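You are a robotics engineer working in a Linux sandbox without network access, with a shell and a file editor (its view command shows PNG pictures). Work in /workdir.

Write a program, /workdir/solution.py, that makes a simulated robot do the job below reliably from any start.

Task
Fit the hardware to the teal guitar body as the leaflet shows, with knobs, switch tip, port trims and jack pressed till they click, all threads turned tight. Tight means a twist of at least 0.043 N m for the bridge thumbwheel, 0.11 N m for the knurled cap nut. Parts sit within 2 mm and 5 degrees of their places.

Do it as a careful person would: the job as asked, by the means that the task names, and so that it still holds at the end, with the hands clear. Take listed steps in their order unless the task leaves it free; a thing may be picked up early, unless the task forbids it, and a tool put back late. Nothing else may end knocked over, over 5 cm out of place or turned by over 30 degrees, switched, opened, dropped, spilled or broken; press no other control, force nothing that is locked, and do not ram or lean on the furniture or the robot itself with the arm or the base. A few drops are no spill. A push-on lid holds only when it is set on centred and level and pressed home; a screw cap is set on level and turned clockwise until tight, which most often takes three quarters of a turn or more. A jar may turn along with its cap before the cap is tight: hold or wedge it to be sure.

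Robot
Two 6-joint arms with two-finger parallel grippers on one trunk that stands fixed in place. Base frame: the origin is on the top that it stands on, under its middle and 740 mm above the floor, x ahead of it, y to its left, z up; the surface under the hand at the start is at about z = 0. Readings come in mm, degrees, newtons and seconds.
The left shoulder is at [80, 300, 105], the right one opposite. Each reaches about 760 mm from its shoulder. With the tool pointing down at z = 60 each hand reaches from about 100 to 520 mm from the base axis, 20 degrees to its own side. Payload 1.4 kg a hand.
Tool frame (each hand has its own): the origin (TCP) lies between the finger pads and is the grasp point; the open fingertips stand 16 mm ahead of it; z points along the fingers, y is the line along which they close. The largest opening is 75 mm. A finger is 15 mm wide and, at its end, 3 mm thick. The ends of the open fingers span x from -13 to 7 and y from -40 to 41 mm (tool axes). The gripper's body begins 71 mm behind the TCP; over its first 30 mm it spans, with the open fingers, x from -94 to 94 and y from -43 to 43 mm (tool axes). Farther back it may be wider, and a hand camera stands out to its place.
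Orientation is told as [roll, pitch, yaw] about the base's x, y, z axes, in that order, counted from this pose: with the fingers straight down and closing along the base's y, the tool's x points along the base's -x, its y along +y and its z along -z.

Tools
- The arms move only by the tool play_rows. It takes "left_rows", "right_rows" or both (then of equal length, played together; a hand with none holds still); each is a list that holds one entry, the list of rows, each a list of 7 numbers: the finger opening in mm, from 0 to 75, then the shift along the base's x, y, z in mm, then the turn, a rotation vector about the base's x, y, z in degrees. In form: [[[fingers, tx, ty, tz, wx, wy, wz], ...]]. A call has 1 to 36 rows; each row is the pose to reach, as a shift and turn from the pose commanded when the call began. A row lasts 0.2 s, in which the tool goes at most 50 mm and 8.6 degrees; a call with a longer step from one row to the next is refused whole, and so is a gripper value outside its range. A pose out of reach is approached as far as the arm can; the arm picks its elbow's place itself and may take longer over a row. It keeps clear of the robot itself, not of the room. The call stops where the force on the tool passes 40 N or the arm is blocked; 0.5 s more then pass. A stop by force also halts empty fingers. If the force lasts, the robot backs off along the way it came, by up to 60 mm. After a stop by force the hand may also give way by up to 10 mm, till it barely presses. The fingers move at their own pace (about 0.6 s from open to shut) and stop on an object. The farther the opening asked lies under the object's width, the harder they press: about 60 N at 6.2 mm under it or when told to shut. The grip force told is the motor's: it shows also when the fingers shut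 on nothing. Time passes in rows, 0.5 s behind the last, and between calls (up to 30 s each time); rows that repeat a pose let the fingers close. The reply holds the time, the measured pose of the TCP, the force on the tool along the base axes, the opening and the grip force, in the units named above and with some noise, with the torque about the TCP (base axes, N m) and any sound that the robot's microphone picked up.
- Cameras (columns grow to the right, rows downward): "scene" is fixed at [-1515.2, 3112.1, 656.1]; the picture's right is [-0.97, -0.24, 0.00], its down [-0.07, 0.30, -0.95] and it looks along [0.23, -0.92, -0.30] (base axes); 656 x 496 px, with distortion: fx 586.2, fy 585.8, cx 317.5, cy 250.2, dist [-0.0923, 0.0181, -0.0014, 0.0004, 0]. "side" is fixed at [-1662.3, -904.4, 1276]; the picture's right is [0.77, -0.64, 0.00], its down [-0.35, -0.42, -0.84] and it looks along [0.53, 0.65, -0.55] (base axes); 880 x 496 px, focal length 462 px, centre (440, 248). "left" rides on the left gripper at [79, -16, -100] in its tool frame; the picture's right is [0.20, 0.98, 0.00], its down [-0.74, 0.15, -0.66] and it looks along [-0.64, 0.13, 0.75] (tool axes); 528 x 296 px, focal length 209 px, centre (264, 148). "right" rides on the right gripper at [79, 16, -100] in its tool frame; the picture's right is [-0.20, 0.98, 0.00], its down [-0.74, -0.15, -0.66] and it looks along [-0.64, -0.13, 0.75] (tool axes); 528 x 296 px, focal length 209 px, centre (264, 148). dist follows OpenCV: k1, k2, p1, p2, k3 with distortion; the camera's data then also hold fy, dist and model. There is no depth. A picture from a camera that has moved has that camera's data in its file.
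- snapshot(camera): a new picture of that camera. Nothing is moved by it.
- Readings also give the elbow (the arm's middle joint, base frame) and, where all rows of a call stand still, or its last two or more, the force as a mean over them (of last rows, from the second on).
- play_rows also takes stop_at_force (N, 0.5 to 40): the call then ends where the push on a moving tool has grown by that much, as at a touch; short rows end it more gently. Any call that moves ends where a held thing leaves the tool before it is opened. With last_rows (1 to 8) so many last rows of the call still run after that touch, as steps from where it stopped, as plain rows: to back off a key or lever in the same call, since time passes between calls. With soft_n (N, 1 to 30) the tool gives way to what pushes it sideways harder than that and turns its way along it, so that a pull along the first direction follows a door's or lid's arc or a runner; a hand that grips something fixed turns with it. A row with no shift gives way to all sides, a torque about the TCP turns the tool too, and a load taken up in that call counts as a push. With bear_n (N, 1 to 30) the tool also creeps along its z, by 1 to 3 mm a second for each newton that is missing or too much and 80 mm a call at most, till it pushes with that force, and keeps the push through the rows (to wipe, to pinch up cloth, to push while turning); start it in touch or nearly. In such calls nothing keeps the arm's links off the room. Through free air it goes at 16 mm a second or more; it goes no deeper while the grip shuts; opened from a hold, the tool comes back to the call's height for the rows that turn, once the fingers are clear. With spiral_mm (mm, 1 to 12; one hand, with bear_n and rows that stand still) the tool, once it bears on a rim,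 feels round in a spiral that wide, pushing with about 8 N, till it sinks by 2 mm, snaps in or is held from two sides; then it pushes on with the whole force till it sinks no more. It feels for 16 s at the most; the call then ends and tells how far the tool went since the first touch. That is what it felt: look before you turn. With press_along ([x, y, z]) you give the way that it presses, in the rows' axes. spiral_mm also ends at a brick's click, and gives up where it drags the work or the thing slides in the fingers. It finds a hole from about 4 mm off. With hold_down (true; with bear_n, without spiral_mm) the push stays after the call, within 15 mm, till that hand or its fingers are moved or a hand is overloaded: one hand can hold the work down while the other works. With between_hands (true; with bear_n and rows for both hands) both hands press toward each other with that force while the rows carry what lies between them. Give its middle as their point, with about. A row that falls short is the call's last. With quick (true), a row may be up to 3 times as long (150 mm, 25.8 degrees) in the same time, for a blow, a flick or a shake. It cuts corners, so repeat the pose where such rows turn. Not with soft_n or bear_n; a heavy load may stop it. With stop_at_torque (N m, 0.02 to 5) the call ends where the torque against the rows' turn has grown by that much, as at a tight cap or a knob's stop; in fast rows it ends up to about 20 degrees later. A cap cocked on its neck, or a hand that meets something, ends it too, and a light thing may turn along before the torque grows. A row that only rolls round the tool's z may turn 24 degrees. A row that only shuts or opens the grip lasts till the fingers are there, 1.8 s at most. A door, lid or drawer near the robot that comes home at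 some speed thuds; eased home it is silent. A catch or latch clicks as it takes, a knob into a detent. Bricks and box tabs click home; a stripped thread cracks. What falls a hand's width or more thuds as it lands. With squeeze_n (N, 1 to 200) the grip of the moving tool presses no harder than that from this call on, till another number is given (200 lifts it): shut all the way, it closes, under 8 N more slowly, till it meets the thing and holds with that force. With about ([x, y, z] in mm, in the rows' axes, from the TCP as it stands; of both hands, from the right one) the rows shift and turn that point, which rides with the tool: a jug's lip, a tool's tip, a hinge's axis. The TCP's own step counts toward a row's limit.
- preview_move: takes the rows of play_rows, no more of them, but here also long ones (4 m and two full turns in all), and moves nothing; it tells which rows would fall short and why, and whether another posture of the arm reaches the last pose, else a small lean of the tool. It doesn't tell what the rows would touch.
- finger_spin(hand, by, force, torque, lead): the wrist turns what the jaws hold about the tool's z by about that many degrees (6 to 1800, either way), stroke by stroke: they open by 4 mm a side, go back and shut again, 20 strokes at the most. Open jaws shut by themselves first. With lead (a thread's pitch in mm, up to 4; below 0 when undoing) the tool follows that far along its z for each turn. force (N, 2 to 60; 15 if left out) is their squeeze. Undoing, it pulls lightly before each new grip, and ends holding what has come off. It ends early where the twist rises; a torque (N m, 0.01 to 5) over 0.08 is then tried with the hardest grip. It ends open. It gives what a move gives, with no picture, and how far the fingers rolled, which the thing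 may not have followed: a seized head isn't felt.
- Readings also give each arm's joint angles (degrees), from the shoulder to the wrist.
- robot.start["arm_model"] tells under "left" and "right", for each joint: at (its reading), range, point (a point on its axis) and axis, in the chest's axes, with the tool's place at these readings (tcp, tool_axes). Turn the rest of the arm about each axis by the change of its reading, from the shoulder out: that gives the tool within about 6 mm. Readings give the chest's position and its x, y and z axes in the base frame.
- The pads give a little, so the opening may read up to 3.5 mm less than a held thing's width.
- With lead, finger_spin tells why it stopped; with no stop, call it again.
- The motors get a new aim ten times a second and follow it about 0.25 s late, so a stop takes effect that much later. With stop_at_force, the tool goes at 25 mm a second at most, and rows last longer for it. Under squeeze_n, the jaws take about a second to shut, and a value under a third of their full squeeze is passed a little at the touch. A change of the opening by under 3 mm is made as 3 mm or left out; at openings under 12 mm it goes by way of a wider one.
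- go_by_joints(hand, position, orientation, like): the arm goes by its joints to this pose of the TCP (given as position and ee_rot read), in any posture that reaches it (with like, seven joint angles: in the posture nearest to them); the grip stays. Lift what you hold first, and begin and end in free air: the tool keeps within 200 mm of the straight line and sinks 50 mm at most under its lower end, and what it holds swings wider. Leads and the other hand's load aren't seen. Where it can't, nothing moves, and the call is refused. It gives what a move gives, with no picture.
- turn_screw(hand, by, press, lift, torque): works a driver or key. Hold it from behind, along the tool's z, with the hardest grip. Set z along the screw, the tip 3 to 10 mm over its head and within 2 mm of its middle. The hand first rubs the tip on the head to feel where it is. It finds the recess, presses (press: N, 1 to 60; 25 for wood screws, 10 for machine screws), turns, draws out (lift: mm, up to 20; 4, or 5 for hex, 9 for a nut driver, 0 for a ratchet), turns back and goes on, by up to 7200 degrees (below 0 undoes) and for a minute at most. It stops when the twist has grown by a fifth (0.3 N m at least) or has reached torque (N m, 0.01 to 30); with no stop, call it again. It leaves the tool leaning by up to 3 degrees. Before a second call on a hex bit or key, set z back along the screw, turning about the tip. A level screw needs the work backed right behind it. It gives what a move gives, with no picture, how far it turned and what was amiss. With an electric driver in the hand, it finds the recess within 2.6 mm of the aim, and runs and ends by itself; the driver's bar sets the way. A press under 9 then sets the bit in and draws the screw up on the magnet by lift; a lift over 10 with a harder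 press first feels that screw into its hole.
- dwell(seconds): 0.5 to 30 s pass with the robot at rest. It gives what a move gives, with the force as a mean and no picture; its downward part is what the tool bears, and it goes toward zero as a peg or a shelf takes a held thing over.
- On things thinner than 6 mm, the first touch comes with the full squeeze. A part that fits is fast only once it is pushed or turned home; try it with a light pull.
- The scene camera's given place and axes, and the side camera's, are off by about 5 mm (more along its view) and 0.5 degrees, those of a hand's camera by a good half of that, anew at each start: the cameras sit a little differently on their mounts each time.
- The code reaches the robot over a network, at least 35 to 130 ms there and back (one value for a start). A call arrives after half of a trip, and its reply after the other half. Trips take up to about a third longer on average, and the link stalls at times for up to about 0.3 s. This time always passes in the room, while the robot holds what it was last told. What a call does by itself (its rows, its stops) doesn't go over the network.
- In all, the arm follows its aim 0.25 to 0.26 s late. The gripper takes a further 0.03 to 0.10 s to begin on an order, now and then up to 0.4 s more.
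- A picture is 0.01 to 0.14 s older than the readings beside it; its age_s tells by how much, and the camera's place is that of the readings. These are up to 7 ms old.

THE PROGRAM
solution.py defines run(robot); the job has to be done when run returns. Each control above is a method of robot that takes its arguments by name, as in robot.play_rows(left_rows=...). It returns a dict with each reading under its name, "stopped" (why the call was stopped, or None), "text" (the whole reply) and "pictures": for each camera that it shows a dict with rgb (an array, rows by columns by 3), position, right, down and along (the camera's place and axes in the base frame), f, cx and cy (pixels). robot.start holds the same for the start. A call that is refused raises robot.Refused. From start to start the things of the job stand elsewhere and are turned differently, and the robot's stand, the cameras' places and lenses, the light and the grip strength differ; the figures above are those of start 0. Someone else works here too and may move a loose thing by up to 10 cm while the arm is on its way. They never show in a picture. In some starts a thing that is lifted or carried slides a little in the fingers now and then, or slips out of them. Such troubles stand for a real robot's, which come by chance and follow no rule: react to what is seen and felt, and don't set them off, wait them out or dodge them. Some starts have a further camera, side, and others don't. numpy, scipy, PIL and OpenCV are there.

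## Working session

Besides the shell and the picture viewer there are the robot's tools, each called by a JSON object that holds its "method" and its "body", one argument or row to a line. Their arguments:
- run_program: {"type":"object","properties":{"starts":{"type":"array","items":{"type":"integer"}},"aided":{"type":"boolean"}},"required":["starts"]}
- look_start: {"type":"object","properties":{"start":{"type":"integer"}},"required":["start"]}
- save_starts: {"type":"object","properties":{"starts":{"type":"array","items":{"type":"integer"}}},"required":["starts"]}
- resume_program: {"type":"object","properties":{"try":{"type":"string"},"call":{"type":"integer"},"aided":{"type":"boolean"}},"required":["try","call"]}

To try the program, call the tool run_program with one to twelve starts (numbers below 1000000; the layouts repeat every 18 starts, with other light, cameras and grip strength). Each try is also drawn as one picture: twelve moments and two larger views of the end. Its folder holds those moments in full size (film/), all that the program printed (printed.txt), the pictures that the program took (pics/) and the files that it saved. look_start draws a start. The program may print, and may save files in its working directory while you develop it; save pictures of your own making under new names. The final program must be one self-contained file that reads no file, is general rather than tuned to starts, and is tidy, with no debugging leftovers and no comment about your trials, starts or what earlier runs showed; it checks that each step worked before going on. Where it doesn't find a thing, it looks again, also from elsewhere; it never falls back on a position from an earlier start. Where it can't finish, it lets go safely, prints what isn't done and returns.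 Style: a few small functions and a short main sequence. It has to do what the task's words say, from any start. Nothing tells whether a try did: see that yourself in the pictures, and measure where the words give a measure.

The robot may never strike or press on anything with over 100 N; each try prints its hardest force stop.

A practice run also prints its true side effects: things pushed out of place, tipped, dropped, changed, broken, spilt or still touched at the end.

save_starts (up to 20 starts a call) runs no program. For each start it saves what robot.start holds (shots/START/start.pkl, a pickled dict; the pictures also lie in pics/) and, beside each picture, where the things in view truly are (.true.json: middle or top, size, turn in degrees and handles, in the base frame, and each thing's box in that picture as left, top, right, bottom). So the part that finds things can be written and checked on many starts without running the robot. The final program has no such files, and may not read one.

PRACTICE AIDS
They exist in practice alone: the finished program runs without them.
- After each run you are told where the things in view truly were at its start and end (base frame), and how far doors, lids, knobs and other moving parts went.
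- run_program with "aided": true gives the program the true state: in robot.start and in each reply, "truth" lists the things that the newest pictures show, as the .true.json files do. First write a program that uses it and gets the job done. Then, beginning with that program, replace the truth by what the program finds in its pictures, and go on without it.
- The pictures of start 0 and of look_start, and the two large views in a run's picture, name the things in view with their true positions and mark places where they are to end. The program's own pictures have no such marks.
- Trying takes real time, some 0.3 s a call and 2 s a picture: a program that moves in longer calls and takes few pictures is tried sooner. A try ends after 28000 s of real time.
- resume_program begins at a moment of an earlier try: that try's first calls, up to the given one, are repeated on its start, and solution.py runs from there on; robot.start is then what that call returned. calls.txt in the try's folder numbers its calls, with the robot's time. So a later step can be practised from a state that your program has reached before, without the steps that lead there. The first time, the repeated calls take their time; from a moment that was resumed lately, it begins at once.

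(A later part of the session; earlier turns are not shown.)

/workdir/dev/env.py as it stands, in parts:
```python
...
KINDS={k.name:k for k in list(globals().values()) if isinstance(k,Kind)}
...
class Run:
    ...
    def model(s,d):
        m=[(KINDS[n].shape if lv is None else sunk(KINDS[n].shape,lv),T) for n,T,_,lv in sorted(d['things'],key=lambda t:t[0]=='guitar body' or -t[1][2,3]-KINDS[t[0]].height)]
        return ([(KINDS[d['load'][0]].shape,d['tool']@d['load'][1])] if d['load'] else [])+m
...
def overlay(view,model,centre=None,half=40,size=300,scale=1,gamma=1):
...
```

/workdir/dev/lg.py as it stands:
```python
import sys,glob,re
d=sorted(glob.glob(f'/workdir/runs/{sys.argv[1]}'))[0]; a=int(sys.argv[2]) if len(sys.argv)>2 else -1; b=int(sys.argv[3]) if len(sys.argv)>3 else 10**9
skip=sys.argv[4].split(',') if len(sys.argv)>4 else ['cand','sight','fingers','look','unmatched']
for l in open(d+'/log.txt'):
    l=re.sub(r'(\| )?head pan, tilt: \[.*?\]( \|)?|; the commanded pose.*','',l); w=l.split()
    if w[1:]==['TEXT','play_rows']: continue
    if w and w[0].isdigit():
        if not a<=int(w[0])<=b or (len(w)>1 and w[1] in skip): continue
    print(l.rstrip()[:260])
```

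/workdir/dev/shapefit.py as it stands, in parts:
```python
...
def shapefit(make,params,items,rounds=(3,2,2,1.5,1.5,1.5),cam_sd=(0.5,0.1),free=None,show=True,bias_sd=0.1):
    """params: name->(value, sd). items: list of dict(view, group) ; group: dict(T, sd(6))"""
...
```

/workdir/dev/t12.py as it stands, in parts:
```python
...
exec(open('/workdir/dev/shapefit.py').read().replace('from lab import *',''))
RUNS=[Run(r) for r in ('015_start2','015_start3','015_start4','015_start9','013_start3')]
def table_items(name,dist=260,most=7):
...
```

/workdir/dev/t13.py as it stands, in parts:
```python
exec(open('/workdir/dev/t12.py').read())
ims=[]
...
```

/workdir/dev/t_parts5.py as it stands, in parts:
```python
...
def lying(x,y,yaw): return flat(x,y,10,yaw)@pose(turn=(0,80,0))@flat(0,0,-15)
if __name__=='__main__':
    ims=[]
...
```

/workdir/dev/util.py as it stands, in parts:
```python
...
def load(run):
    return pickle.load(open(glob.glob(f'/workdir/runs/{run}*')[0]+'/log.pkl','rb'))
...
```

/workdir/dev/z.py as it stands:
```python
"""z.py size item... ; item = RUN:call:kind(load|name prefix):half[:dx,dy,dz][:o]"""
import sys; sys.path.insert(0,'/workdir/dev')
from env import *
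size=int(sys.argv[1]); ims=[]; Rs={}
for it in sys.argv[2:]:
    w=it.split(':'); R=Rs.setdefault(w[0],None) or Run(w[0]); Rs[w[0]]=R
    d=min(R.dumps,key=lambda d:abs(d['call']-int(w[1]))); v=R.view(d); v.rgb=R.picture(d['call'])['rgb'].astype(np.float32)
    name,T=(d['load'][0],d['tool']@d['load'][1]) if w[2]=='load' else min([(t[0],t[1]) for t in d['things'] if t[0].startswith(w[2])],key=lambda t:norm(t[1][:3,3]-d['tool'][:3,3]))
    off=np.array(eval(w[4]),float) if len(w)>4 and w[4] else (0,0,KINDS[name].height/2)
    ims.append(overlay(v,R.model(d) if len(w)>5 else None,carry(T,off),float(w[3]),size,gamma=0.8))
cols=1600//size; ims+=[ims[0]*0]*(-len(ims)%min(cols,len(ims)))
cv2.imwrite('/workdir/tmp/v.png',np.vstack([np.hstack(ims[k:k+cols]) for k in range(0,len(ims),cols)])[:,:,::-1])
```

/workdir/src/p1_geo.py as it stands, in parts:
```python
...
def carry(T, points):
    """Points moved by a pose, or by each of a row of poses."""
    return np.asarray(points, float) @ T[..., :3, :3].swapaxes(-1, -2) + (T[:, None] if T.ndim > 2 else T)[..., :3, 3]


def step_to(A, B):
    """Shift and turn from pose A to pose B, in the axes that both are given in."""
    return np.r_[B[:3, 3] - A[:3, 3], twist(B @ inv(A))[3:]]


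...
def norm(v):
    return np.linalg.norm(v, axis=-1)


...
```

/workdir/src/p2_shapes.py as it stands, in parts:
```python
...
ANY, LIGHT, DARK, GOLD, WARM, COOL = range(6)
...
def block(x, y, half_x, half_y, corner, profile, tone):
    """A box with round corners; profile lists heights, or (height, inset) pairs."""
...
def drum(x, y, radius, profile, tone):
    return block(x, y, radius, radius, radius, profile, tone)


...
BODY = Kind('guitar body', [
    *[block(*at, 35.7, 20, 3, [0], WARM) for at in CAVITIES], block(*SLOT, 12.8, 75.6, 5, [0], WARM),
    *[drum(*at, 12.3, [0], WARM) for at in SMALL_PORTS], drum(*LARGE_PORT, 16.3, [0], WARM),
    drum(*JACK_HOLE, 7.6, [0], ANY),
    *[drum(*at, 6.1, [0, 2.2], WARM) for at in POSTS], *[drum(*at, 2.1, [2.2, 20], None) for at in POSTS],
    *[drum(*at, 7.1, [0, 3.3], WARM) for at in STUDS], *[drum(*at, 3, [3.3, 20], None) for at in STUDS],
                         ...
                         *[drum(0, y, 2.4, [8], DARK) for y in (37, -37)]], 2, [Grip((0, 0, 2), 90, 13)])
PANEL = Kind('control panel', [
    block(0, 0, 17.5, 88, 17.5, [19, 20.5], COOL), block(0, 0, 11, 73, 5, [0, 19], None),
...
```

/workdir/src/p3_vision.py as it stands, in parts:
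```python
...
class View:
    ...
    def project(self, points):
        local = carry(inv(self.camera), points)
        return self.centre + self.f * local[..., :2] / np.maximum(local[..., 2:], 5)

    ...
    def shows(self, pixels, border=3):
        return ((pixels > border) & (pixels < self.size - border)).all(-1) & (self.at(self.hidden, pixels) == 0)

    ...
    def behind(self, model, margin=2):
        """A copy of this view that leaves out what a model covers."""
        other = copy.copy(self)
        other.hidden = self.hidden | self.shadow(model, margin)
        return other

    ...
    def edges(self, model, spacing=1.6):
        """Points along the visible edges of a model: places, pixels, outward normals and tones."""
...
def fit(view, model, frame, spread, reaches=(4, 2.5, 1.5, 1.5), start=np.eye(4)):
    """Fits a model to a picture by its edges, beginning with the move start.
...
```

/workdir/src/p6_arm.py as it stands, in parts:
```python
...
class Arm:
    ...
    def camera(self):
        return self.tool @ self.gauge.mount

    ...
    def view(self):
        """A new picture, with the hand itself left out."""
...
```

```bash
cd /workdir && grep -h CHECKPOINT runs/015_start9/log.txt | awk '{printf "%s:%s(%s,%s) ",$1,$3,$(NF-2),$NF}'; echo; grep -c snapshot runs/015_start9/calls.txt; python3 dev/lg.py 015_start4 345 800 | grep -E "STROKE|RANGE" | cut -c1-200 | head -60
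```

```text
76:survey(99,14) 104:black(126,15) 136:silver(156,16) 166:pickup(182,18) 197:pickup(215,19) 231:tailpiece(245,21) 258:thread(276,22) 417:cap(457,23) 442:thread(489,24) 449:cap(500,25) 478:thread(538,26) 636:thumbwheel(784,28) 659:thread(819,29) 675:thumbwheel(847,29) 708:bridge(895,31) 742:control(946,32) 788:switch(1039,34) 850:knob(1143,37) 886:knob(1220,39) 923:knob(1301,40) 958:knob(1383,42) 1037:jack(1570,55) 1095:large(1657,56) 1137:small(1720,58) 1195:small(1840,60) 
303
345 RANGE -100 104
349 STROKE 8 100 0.00 0.00 0.00 15.4  [-3.60 -0.70 0.60] (((394.0 312.0 62.0) -139.0))
359 STROKE 8 300 0.02 0.04 0.04 15.4  [-2.70 -0.80 0.40] (((394.0 312.0 61.0) 22.0))
369 STROKE 8 500 -0.04 0.04 0.04 15.4  [-1.80 -1.80 0.00] (((394.0 312.0 61.0) -175.0))
378 STROKE 8 700 -0.03 0.04 0.04 15.7  [0.10 -0.10 -0.10] (((394.0 312.0 60.0) -14.0))
388 STROKE 8 900 -0.02 0.05 0.05 15.4  [-2.20 -0.50 -0.60] (((394.0 312.0 60.0) 150.0))
397 STROKE 8 1100 0.00 -0.01 -0.01 15.7  [-3.40 -1.10 0.60] (((394.0 312.0 59.0) -47.0))
407 STROKE 8 1300 -0.03 0.00 0.00 15.0  [-3.00 -2.20 0.00] (((394.0 312.0 58.0) 116.0))
417 STROKE 8 1500 0.00 0.06 0.06 15.7  [-2.00 -1.00 0.90] (((394.0 312.0 58.0) -80.0))
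427 STROKE 8 1700 -0.04 0.01 0.01 15.4  [-3.30 -0.50 -0.40] (((394.0 312.0 57.0) 81.0))
438 STROKE 8 1900 -0.01 0.04 0.04 15.4  [-2.60 -0.50 0.60] (((394.0 312.0 57.0) -110.0))
448 STROKE 5 2100 0.00 0.03 0.03 15.4  [-2.90 -1.50 -1.00] (((394.0 312.0 56.0) 50.0))
478 RANGE -96 100
482 STROKE 8 96 0.03 0.03 0.03 15.4  [0.50 1.60 2.10] (((310.0 312.0 62.0) -127.0))
493 STROKE 8 292 -0.01 0.00 0.00 15.4  [-1.90 -0.40 0.20] (((310.0 312.0 61.0) 47.0))
503 STROKE 8 488 -0.04 0.04 0.04 15.7  [0.00 -0.30 0.10] (((310.0 312.0 61.0) -147.0))
513 STROKE 8 684 0.04 0.01 0.01 15.4  [-2.30 -0.60 -0.70] (((310.0 312.0 60.0) 17.0))
523 STROKE 8 880 -0.03 0.03 0.03 15.4  [-1.90 -0.40 -0.10] (((310.0 312.0 60.0) -173.0))
532 STROKE 8 1076 0.01 0.02 0.02 15.7  [-1.00 -1.00 0.70] (((310.0 312.0 59.0) -5.00))
541 STROKE 8 1272 0.00 0.05 0.05 15.4  [-1.90 -0.70 -1.20] (((310.0 312.0 59.0) 162.0))
551 STROKE 8 1468 0.01 0.04 0.04 15.4  [-2.60 -1.50 0.00] (((310.0 312.0 58.0) -28.0))
561 STROKE 8 1664 0.01 0.00 0.00 15.4  [-1.60 -0.10 0.00] (((310.0 312.0 57.0) 147.0))
593 RANGE -144 68
598 STROKE 8 144 0.01 0.05 0.05 17.3  [-2.10 -0.10 -0.80] (((389.0 257.0 45.0) -101.0))
608 STROKE 8 344 0.02 0.04 0.04 16.6  [-1.90 0.90 0.00] (((389.0 257.0 45.0) 65.0))
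619 STROKE 8 544 0.00 0.06 0.06 17.3  [-0.60 -0.70 0.60] (((389.0 257.0 44.0) -135.0))
630 STROKE 8 744 -0.04 0.07 0.07 16.6  [-3.60 0.80 -0.60] (((389.0 257.0 44.0) 28.0))
641 STROKE 8 944 0.02 0.01 0.01 17.3  [-1.80 0.40 0.10] (((389.0 257.0 43.0) -171.0))
678 RANGE -160 52
683 STROKE 8 160 -0.02 0.00 0.00 17.3  [-0.80 0.20 -3.90] (((315.0 257.0 45.0) -126.0))
694 STROKE 8 360 0.04 0.07 0.07 16.6  [-1.40 -0.50 -0.30] (((315.0 257.0 45.0) 30.0))
705 STROKE 8 560 0.01 0.02 0.02 17.3  [-1.80 0.20 -1.50] (((314.0 257.0 44.0) -169.0))
715 STROKE 8 760 0.00 0.02 0.02 16.6  [-0.40 -0.30 -1.10] (((314.0 257.0 44.0) -7.00))
725 STROKE 8 960 -0.03 0.06 0.06 17.3  [1.00 -0.20 0.40] (((314.0 257.0 43.0) 153.0))
```

```bash
cd /workdir && python3 dev/z.py 400 015_start9:800:control:50:0,-50,22 015_start9:800:control:50:0,-50,22:o 015_start9:860:control:40:0,40,22 015_start9:860:control:40:0,40,22:o 015_start9:1090:control:90 015_start9:1190:large:40 015_start9:470:silver:60 015_start9:655:bridge:60 015_start4:590:cap:30 015_start4:770:thumb:25 015_start9:850:switch:18 015_start9:1037:knob:25
```

```text
Traceback (most recent call last):
  File "/workdir/dev/z.py", line 8, in <module>
    name,T=(d['load'][0],d['tool']@d['load'][1]) if w[2]=='load' else min([(t[0],t[1]) for t in d['things'] if t[0].startswith(w[2])],key=lambda t:norm(t[1][:3,3]-d['tool'][:3,3]))
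                                                                      ~~~^^^^^^^^^^^^^^^^^^^^^^^^^^^^^^^^^^^^^^^^^^^^^^^^^^^^^^^^^^^^^^^^^^^^^^^^^^^^^^^^^^^^^^^^^^^^^^^^^^^^^^^^^^^
ValueError: min() iterable argument is empty
```

View /workdir/tmp/v.png

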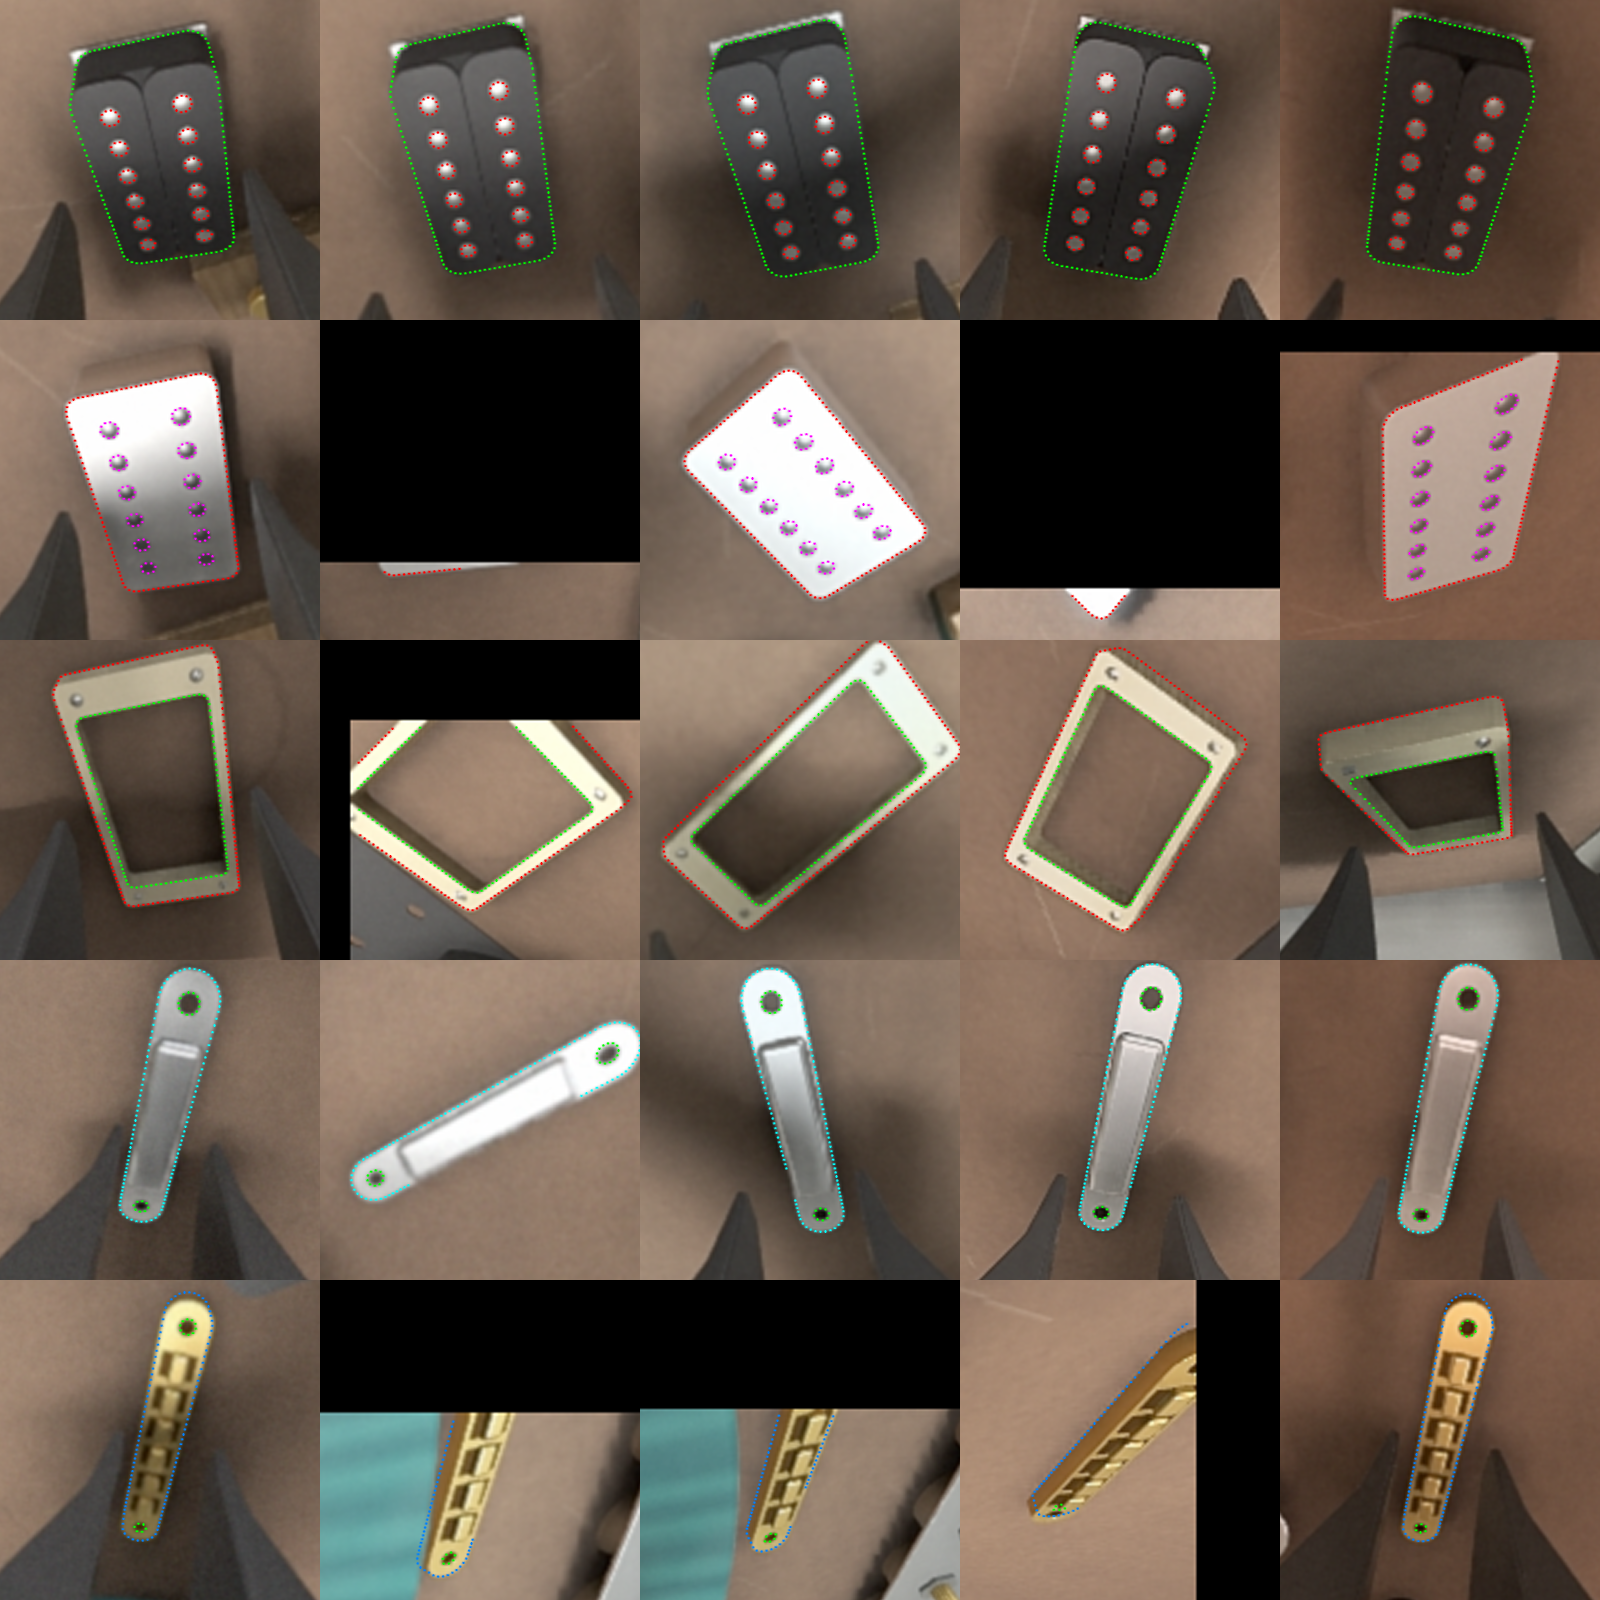

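```bash
cd /workdir && sed -i 's/if t\[0\].startswith(w\[2\])\]/if w[2] in t[0]]/' dev/z.py && python3 dev/z.py 400 015_start9:800:control:50:0,-50,22 015_start9:800:control:50:0,-50,22:o 015_start9:860:control:40:0,40,22 015_start9:860:control:40:0,40,22:o 015_start9:1090:control:90 015_start9:1195:large:40 015_start9:470:silver:60 015_start9:708:bridge:60 015_start4:590:cap:30 015_start4:770:thumb:25 015_start9:850:switch:18 015_start9:1037:knob:25
```

```text
Traceback (most recent call last):
  File "/workdir/dev/z.py", line 8, in <module>
    name,T=(d['load'][0],d['tool']@d['load'][1]) if w[2]=='load' else min([(t[0],t[1]) for t in d['things'] if w[2] in t[0]],key=lambda t:norm(t[1][:3,3]-d['tool'][:3,3]))
                                                                      ~~~^^^^^^^^^^^^^^^^^^^^^^^^^^^^^^^^^^^^^^^^^^^^^^^^^^^^^^^^^^^^^^^^^^^^^^^^^^^^^^^^^^^^^^^^^^^^^^^^^^
ValueError: min() iterable argument is empty
```

View /workdir/tmp/v.png

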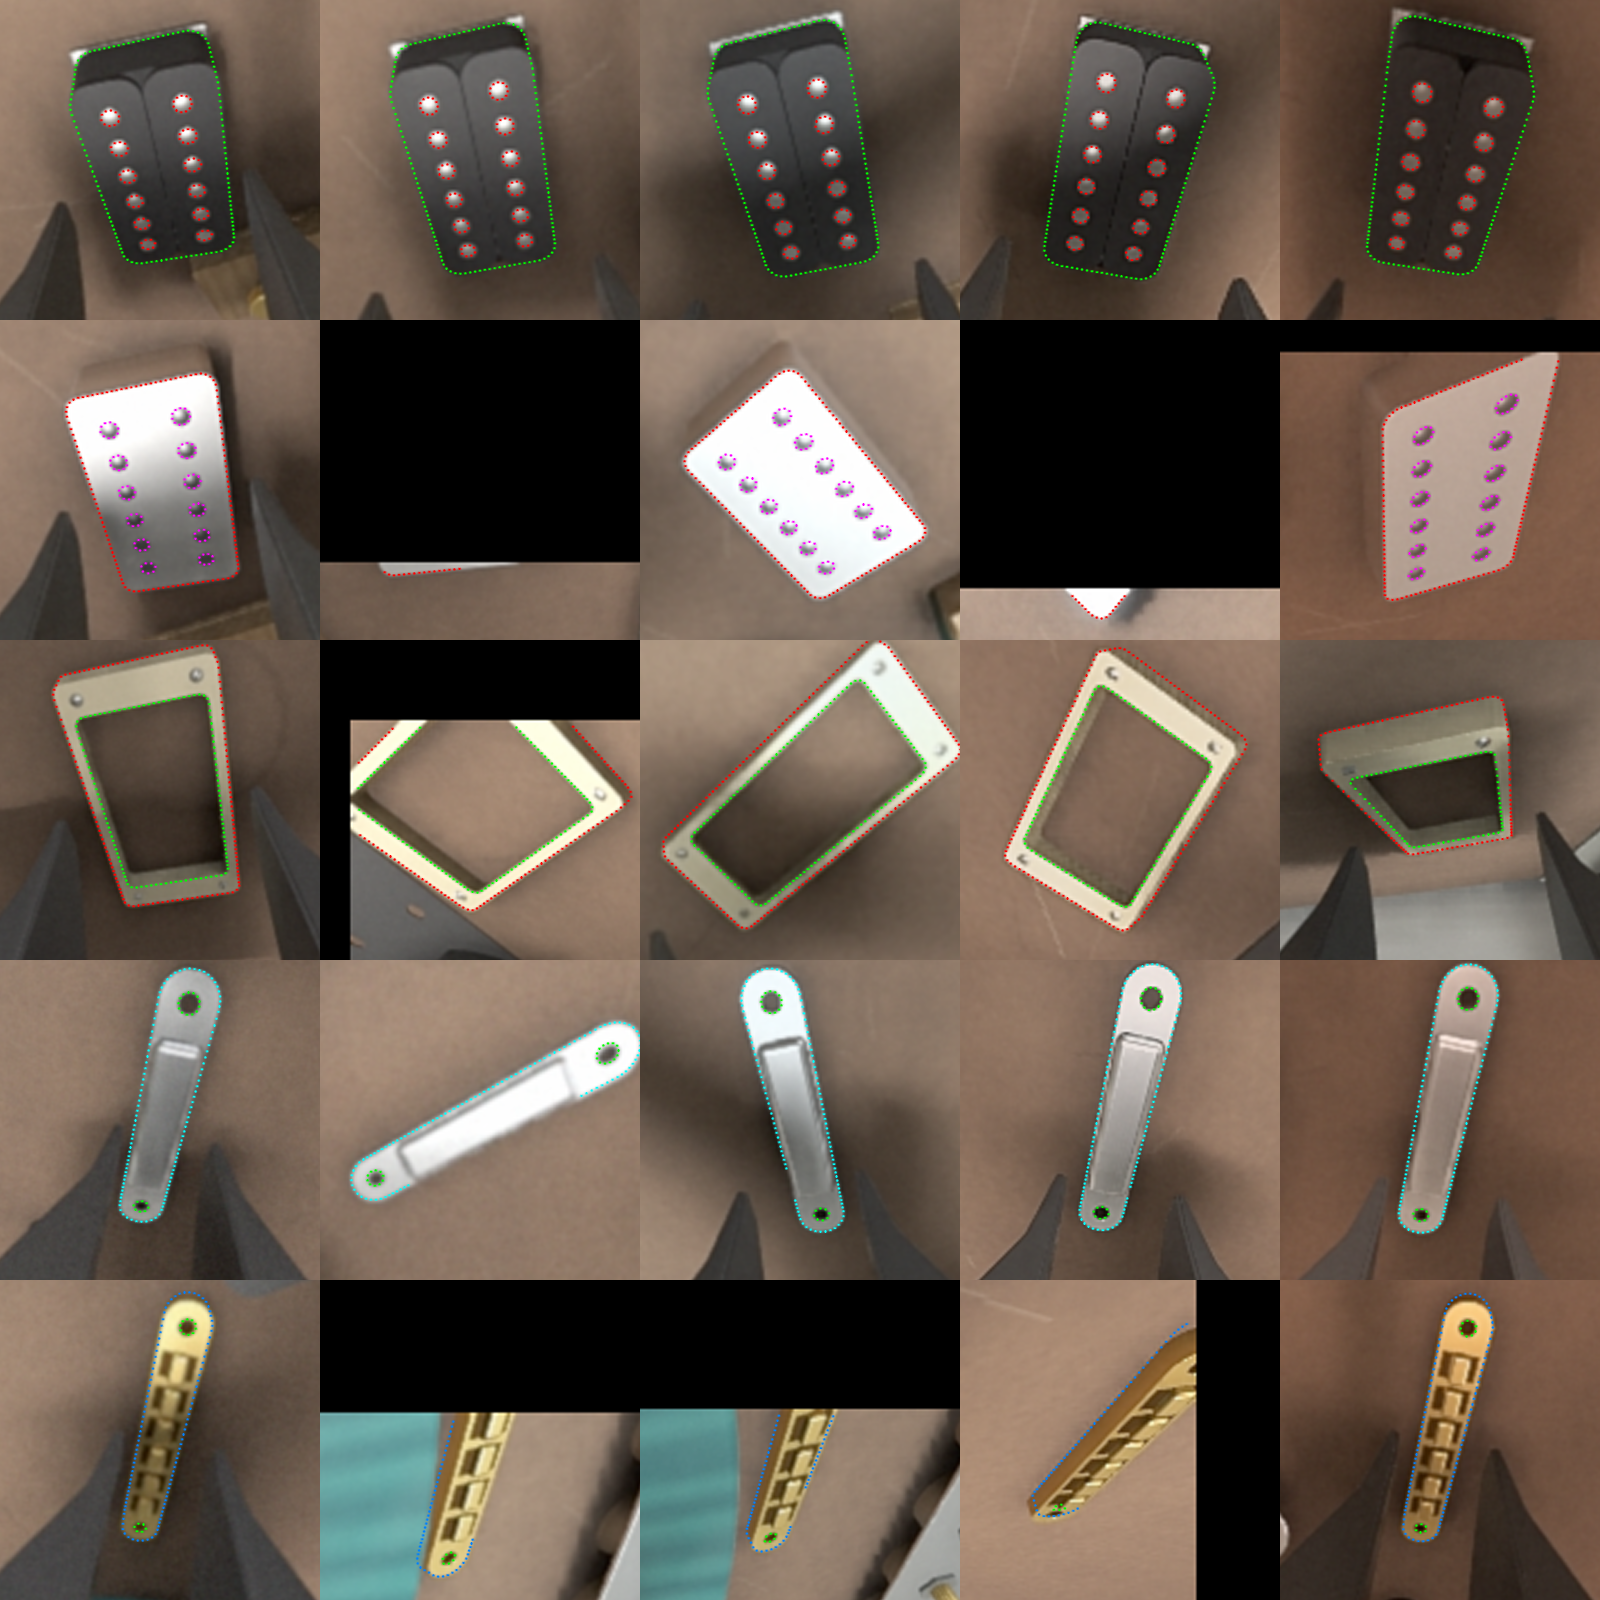

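```bash
cd /workdir && python3 - <<'E'
s=open('dev/z.py').read()
s=s.replace("    name,T=(d['load'][0]","    if w[2]!='load' and not any(w[2] in t[0] for t in d['things']): print('no',it); continue\n    name,T=(d['load'][0]")
open('dev/z.py','w').write(s)
E
python3 dev/z.py 400 015_start9:790:control:50:0,-50,22 015_start9:790:control:50:0,-50,22:o 015_start9:860:control:40:0,40,22 015_start9:860:control:40:0,40,22:o 015_start9:1090:control:90 015_start9:1195:large:40 015_start9:470:silver:60 015_start9:708:bridge:60 015_start4:590:cap:30 015_start4:770:thumb:25 015_start9:760:load:18 015_start9:1037:knob:25
```

```text
no 015_start4:770:thumb:25
```

View /workdir/tmp/v.png

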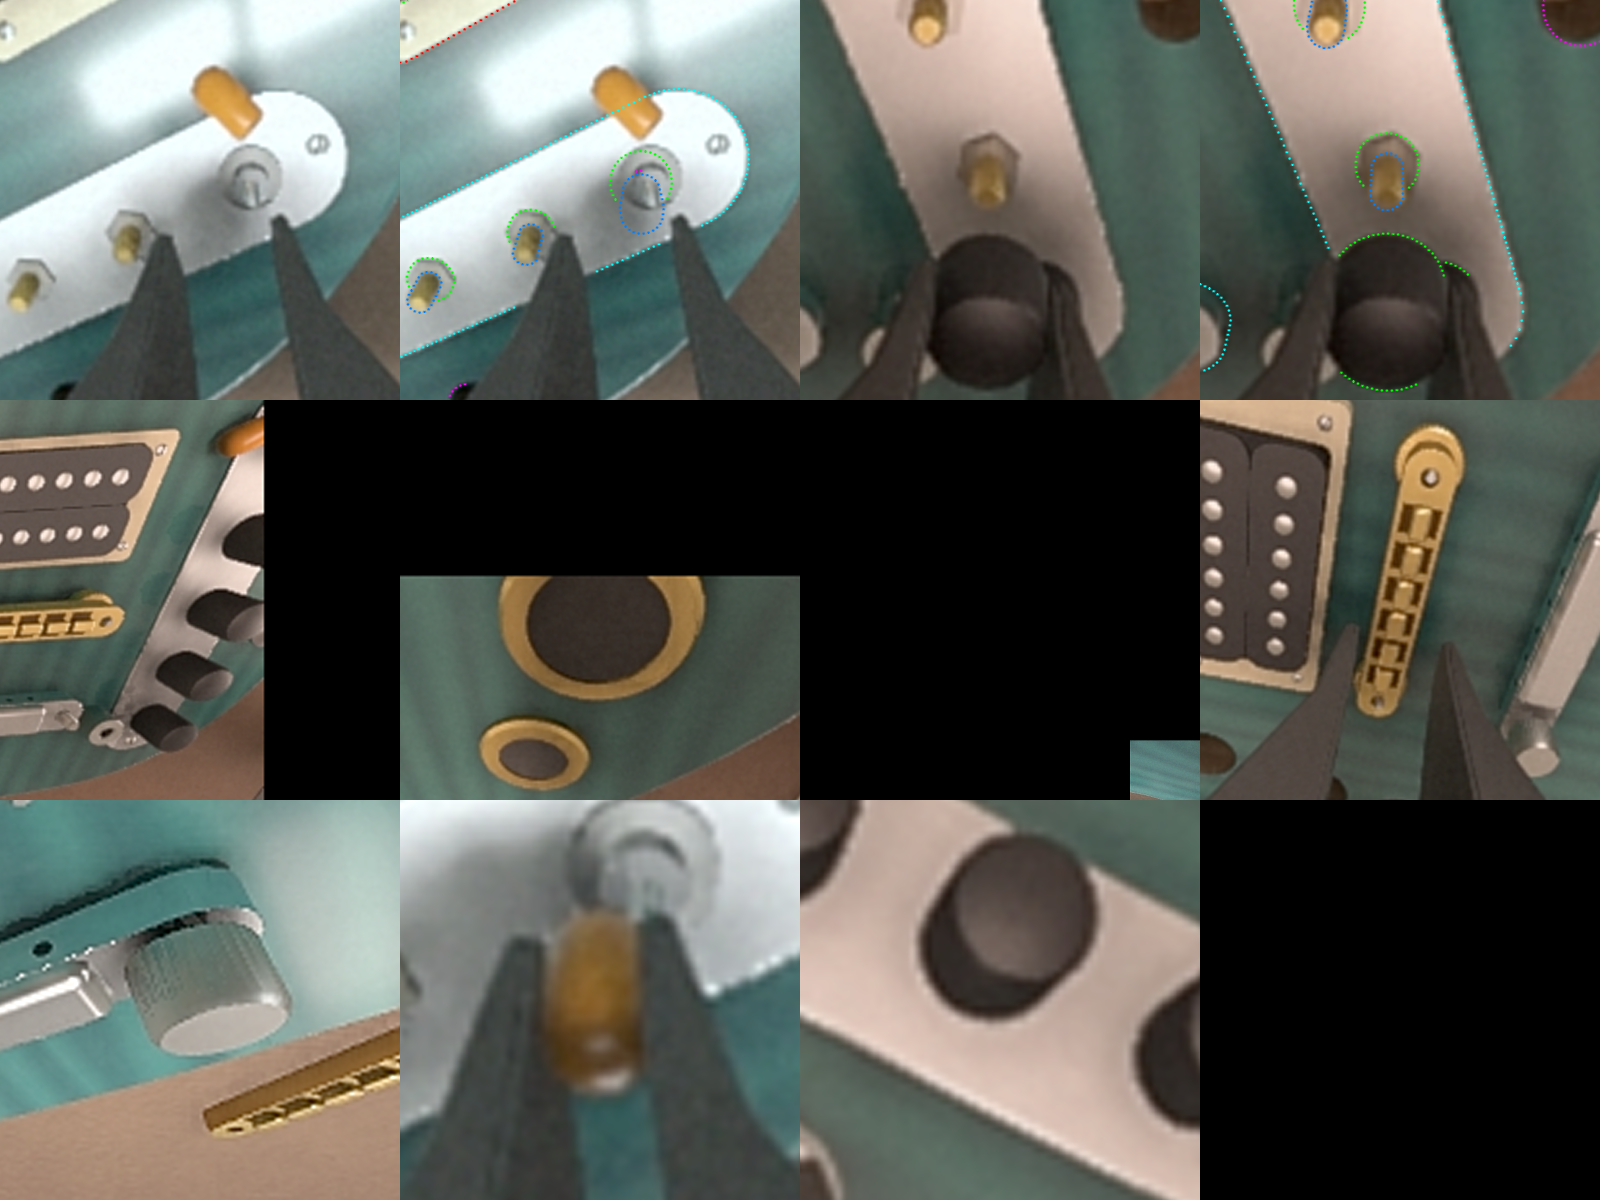

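```bash
cd /workdir && cat > dev/t14.py <<'E'
exec(open('/workdir/dev/t12.py').read())
def mounted_items(name,spans,dist=200,step=3,sd=(3,3,3,0.01,0.01,2),skip=()):
    items=[]
    for run,a,b in spans:
        R=[r for r in RUNS if r.dir.endswith(run)][0]; g=None; last=None
        for d in [d for d in R.dumps if a<=d['call']<=b]:
            ts=[t[1] for t in d['things'] if t[0]==name and not t[2]]
            if not ts or norm(ts[0][:3,3]-d['camera'][:3,3])>dist: continue
            if last is not None and norm(step_to(last,d['camera']))<step: continue
            T=ts[0]; v=R.view(d); last=d['camera']
            v=v.behind([m for m in R.model(d) if m[1][2,3]>T[2,3]+12 and m[0] is not BODY.shape],4)
            if len(v.edges([(KINDS[name].shape,T)])[0])<60: continue
            m=fit(v,[(KINDS[name].shape,T)],T,(3,3,3,.01,.01,1),(5,3,2,1.5))
            if m.support<0.3: continue
            g=g or dict(T=T,sd=np.array(sd))
            v.camera=g['T']@inv(m.move@T)@v.camera; items.append(dict(view=v,group=g))
    return items
def hexa(x,y,r,z,tone): return drum(x,y,r,z,tone)
def panel(p):
    S=[(0,p.s0),(0,p.s1),(0,p.s2),(0,p.s3)]; L=(0,p.ly); t=p.t
    return [block(0,0,p.a,p.b,p.a,[t],COOL),*[drum(*at,p.sr,[t+2,p.sh-1.2,(p.sh,1.2)],GOLD) for at in S],*[drum(*at,p.nr,[t,p.nh],DARK) for at in S],
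      drum(*L,p.lr,[t,p.lh],DARK),drum(*L,p.br,[p.lh,p.bh],ANY),drum(*L,p.pr,[p.bh,p.ph],ANY),*[drum(0,y,p.cr,[t+0.5],DARK) for y in (p.cy,-p.cy)]]
if __name__=='__main__':
    A=table_items('control panel',most=8); B=mounted_items('control panel',[('015_start9',740,830),('015_start4',780,1000),('015_start2',700,1000)],step=6)
    print(len(A),len(B))
    P=dict(a=(17.5,.3),b=(88,.3),t=(19.5,1),s0=(63,1),s1=(32,1),s2=(1,1),s3=(-30,1),ly=(-61,2),sr=(3,1),sh=(35,2),nr=(6,1),nh=(21.5,1),lr=(7.5,1),lh=(21.5,1),br=(3.4,1),bh=(27,2),pr=(1.7,1),ph=(37,.3),cr=(2.5,1),cy=(80,3))
    p,shape=shapefit(panel,P,A,cam_sd=(0.6,0.1))
    P={k:(p[k],P[k][1]) for k in P}
    p,shape=shapefit(panel,P,A+B,cam_sd=(1.2,0.1))
    its=[it for it in A+B if it['view'].shows(it['view'].project(carry(it['group']['T'],(0,-62,25))),20)]
    its=sorted(its,key=lambda it:norm(it['view'].camera[:3,3]-carry(it['group']['T'],(0,-62,25))))[:24:3]
    ims=[overlay(it['view'],[(shape,it['group']['T'])],carry(it['group']['T'],(0,-55,25)),32,400,gamma=1.3) for it in its]
    cv2.imwrite('/workdir/tmp/v.png',np.vstack([np.hstack(ims[:4]),np.hstack(ims[4:8])])[:,:,::-1])
E
time python3 dev/t14.py
```

```text
15 9
a=17.60 b=88.22 t=19.65(±0.2) s0=63.54 s1=32.42 s2=1.34 s3=-29.62 ly=-61.64 sr=2.90 sh=34.43(±0.2) nr=5.68 nh=22.21(±0.2) lr=6.20 lh=22.12(±0.3) br=3.61 bh=26.16(±0.3) pr=0.53 ph=37.24(±0.2) cr=3.03 cy=81.63 bias 0.00
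 support/mad per piece: 0:0.99/0.10 1:0.73/0.29 2:0.79/0.26 3:0.76/0.30 4:0.76/0.29 5:0.64/0.30 6:0.60/0.32 7:0.66/0.32 8:0.68/0.31 9:0.36/0.65 10:0.24/0.90 11:0.41/0.63 12:0.52/0.39 13:0.56/0.37
a=17.67 b=88.32(±0.2) t=19.41(±0.3) s0=63.69 s1=32.45 s2=1.32 s3=-29.70 ly=-61.55 sr=2.96 sh=34.12(±0.3) nr=5.81 nh=21.91(±0.3) lr=5.91 lh=23.03(±0.3) br=3.69 bh=26.46(±0.3) pr=0.55 ph=37.44(±0.2) cr=3.07 cy=81.73(±0.2) bias -0.05
 support/mad per piece: 0:0.71/0.16 1:0.74/0.29 2:0.79/0.28 3:0.74/0.32 4:0.71/0.32 5:0.67/0.29 6:0.65/0.33 7:0.67/0.33 8:0.57/0.40 9:0.33/0.61 10:0.33/0.77 11:0.39/0.64 12:0.38/0.59 13:0.42/0.52Traceback (most recent call last):
  File "/workdir/dev/t14.py", line 33, in <module>
    cv2.imwrite('/workdir/tmp/v.png',np.vstack([np.hstack(ims[:4]),np.hstack(ims[4:8])])[:,:,::-1])
                                     ~~~~~~~~~^^^^^^^^^^^^^^^^^^^^^^^^^^^^^^^^^^^^^^^^^^
    return _nx.concatenate(arrs, 0, dtype=dtype, casting=casting)
           ~~~~~~~~~~~~~~~^^^^^^^^^^^^^^^^^^^^^^^^^^^^^^^^^^^^^^^
ValueError: all the input array dimensions except for the concatenation axis must match exactly, but along dimension 1, the array at index 0 has size 1600 and the array at index 1 has size 1200

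real	0m3.808s
user	0m5.117s
sys	0m0.092s
```

```bash
cd /workdir && sed -i 's/\[:24:3\]/; its=[its[int(k)] for k in np.linspace(0,len(its)*0.8,8)]/' dev/t14.py && python3 dev/t14.py >/dev/null; ls start0 start0/pics shots | head -30; python3 - <<'E'
import json,glob
for f in glob.glob('/workdir/shots/2/pics/*.true.json')[:4]:
    d=json.load(open(f)); print(f, type(d), len(d)); 
    print(str(d)[:1200])
E
cat runs/015_start9/printed.txt | tail -30 | cut -c1-1500
```

```text
shots:
0
1
10
11
12
13
14
15
16
17
2
3
4
5
6
7
8
9

start0:
pics

start0/pics:
000_left.json
000_left.png
000_right.json
000_right.png
000_scene.json
000_scene.png
/workdir/shots/2/pics/000_side.true.json <class 'dict'> 2
{'time_s': 0.0, 'things': [{'name': 'open black pickup', 'centre': [283.0, -317.0, 12.0], 'size': [38.0, 70.0, 23.0], 'yaw': 170.0, 'tilt': 0, 'foot_top_z': [0.0, 23.0], 'box': [705, 284, 722, 301]}, {'name': 'covered silver pickup', 'centre': [503.0, -266.0, 12.0], 'size': [38.0, 70.0, 23.0], 'yaw': 168.0, 'tilt': 0, 'foot_top_z': [0.0, 23.0], 'box': [719, 260, 735, 272]}, {'name': 'pickup ring', 'centre': [152.0, -230.0, 4.0], 'size': [46.0, 91.0, 8.0], 'yaw': 96.0, 'tilt': 0, 'foot_top_z': [0.0, 8.0], 'box': [667, 287, 681, 304]}, {'name': 'pickup ring', 'centre': [330.0, -474.0, 4.0], 'size': [46.0, 91.0, 8.0], 'yaw': -129.0, 'tilt': 0, 'foot_top_z': [0.0, 8.0], 'box': [739, 305, 766, 315]}, {'name': 'gold bridge', 'centre': [124.0, 168.0, 6.0], 'size': [13.0, 87.0, 12.0], 'yaw': -122.0, 'tilt': 0, 'foot_top_z': [0.0, 12.0], 'box': [589, 249, 607, 253]}, {'name': 'silver tailpiece', 'centre': [383.0, 272.0, 6.0], 'size': [18.0, 102.0, 12.0], 'yaw': 90.0, 'tilt': 0, 'foot_top_z': [0.0, 12.0], 'box': [606, 217, 615, 225]}, {'name': 'control panel', 'centre': [565.0, 328.0, 18.0],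 'size': [176.0, 35.0, 37.0], 'yaw': -21.0, 'tilt': 0, 'foot_top_z': [0.0, 37.0], 'box': [611, 197, 64
/workdir/shots/2/pics/000_scene.true.json <class 'dict'> 2
{'time_s': 0.0, 'things': [{'name': 'open black pickup', 'centre': [283.0, -317.0, 12.0], 'size': [38.0, 70.0, 23.0], 'yaw': 170.0, 'tilt': 0, 'foot_top_z': [0.0, 23.0], 'box': [480, 312, 495, 328]}, {'name': 'covered silver pickup', 'centre': [503.0, -266.0, 12.0], 'size': [38.0, 70.0, 23.0], 'yaw': 168.0, 'tilt': 0, 'foot_top_z': [0.0, 23.0], 'box': [507, 292, 522, 306]}, {'name': 'pickup ring', 'centre': [152.0, -230.0, 4.0], 'size': [46.0, 91.0, 8.0], 'yaw': 96.0, 'tilt': 0, 'foot_top_z': [0.0, 8.0]}, {'name': 'pickup ring', 'centre': [330.0, -474.0, 4.0], 'size': [46.0, 91.0, 8.0], 'yaw': -129.0, 'tilt': 0, 'foot_top_z': [0.0, 8.0], 'box': [506, 337, 528, 350]}, {'name': 'gold bridge', 'centre': [124.0, 168.0, 6.0], 'size': [13.0, 87.0, 12.0], 'yaw': -122.0, 'tilt': 0, 'foot_top_z': [0.0, 12.0]}, {'name': 'silver tailpiece', 'centre': [383.0, 272.0, 6.0], 'size': [18.0, 102.0, 12.0], 'yaw': 90.0, 'tilt': 0, 'foot_top_z': [0.0, 12.0], 'box': [427, 237, 442, 244]}, {'name': 'control panel', 'centre': [565.0, 328.0, 18.0], 'size': [176.0, 35.0, 37.0], 'yaw': -21.0, 'tilt': 0, 'foot_top_z': [0.0, 37.0], 'box': [441, 223, 468, 229]}, {'name': 'black knob', 'centre': [445.0, 533.0, 
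/workdir/shots/2/pics/000_right.true.json <class 'dict'> 2
{'time_s': 0.0, 'things': [{'name': 'open black pickup', 'centre': [283.0, -317.0, 12.0], 'size': [38.0, 70.0, 23.0], 'yaw': 170.0, 'tilt': 0, 'foot_top_z': [0.0, 23.0]}, {'name': 'covered silver pickup', 'centre': [503.0, -266.0, 12.0], 'size': [38.0, 70.0, 23.0], 'yaw': 168.0, 'tilt': 0, 'foot_top_z': [0.0, 23.0], 'box': [274, 120, 329, 153]}, {'name': 'pickup ring', 'centre': [152.0, -230.0, 4.0], 'size': [46.0, 91.0, 8.0], 'yaw': 96.0, 'tilt': 0, 'foot_top_z': [0.0, 8.0]}, {'name': 'pickup ring', 'centre': [330.0, -474.0, 4.0], 'size': [46.0, 91.0, 8.0], 'yaw': -129.0, 'tilt': 0, 'foot_top_z': [0.0, 8.0], 'box': [24, 0, 94, 74]}, {'name': 'gold bridge', 'centre': [124.0, 168.0, 6.0], 'size': [13.0, 87.0, 12.0], 'yaw': -122.0, 'tilt': 0, 'foot_top_z': [0.0, 12.0]}, {'name': 'silver tailpiece', 'centre': [383.0, 272.0, 6.0], 'size': [18.0, 102.0, 12.0], 'yaw': 90.0, 'tilt': 0, 'foot_top_z': [0.0, 12.0]}, {'name': 'control panel', 'centre': [565.0, 328.0, 18.0], 'size': [176.0, 35.0, 37.0], 'yaw': -21.0, 'tilt': 0, 'foot_top_z': [0.0, 37.0]}, {'name': 'black knob', 'centre': [445.0, 533.0, 9.0], 'size': [19.0, 19.0, 18.0], 'yaw': 73.0, 'tilt': 0, 'foot_top_z': [0.0, 18.0]}, {'name
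/workdir/shots/2/pics/000_left.true.json <class 'dict'> 2
{'time_s': 0.0, 'things': [{'name': 'open black pickup', 'centre': [283.0, -317.0, 12.0], 'size': [38.0, 70.0, 23.0], 'yaw': 170.0, 'tilt': 0, 'foot_top_z': [0.0, 23.0]}, {'name': 'covered silver pickup', 'centre': [503.0, -266.0, 12.0], 'size': [38.0, 70.0, 23.0], 'yaw': 168.0, 'tilt': 0, 'foot_top_z': [0.0, 23.0]}, {'name': 'pickup ring', 'centre': [152.0, -230.0, 4.0], 'size': [46.0, 91.0, 8.0], 'yaw': 96.0, 'tilt': 0, 'foot_top_z': [0.0, 8.0]}, {'name': 'pickup ring', 'centre': [330.0, -474.0, 4.0], 'size': [46.0, 91.0, 8.0], 'yaw': -129.0, 'tilt': 0, 'foot_top_z': [0.0, 8.0]}, {'name': 'gold bridge', 'centre': [124.0, 168.0, 6.0], 'size': [13.0, 87.0, 12.0], 'yaw': -122.0, 'tilt': 0, 'foot_top_z': [0.0, 12.0]}, {'name': 'silver tailpiece', 'centre': [383.0, 272.0, 6.0], 'size': [18.0, 102.0, 12.0], 'yaw': 90.0, 'tilt': 0, 'foot_top_z': [0.0, 12.0], 'box': [228, 0, 259, 95]}, {'name': 'control panel', 'centre': [565.0, 328.0, 18.0], 'size': [176.0, 35.0, 37.0], 'yaw': -21.0, 'tilt': 0, 'foot_top_z': [0.0, 37.0], 'box': [227, 142, 301, 213]}, {'name': 'black knob', 'centre': [445.0, 533.0, 9.0], 'size': [19.0, 19.0, 18.0], 'yaw': 73.0, 'tilt': 0, 'foot_top_z': [0.0, 18.0], 'box'
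the guitar body is not where it was
the guitar body is not where it was
the guitar body is not where it was
a pose is out of reach
the guitar body is not where it was
```

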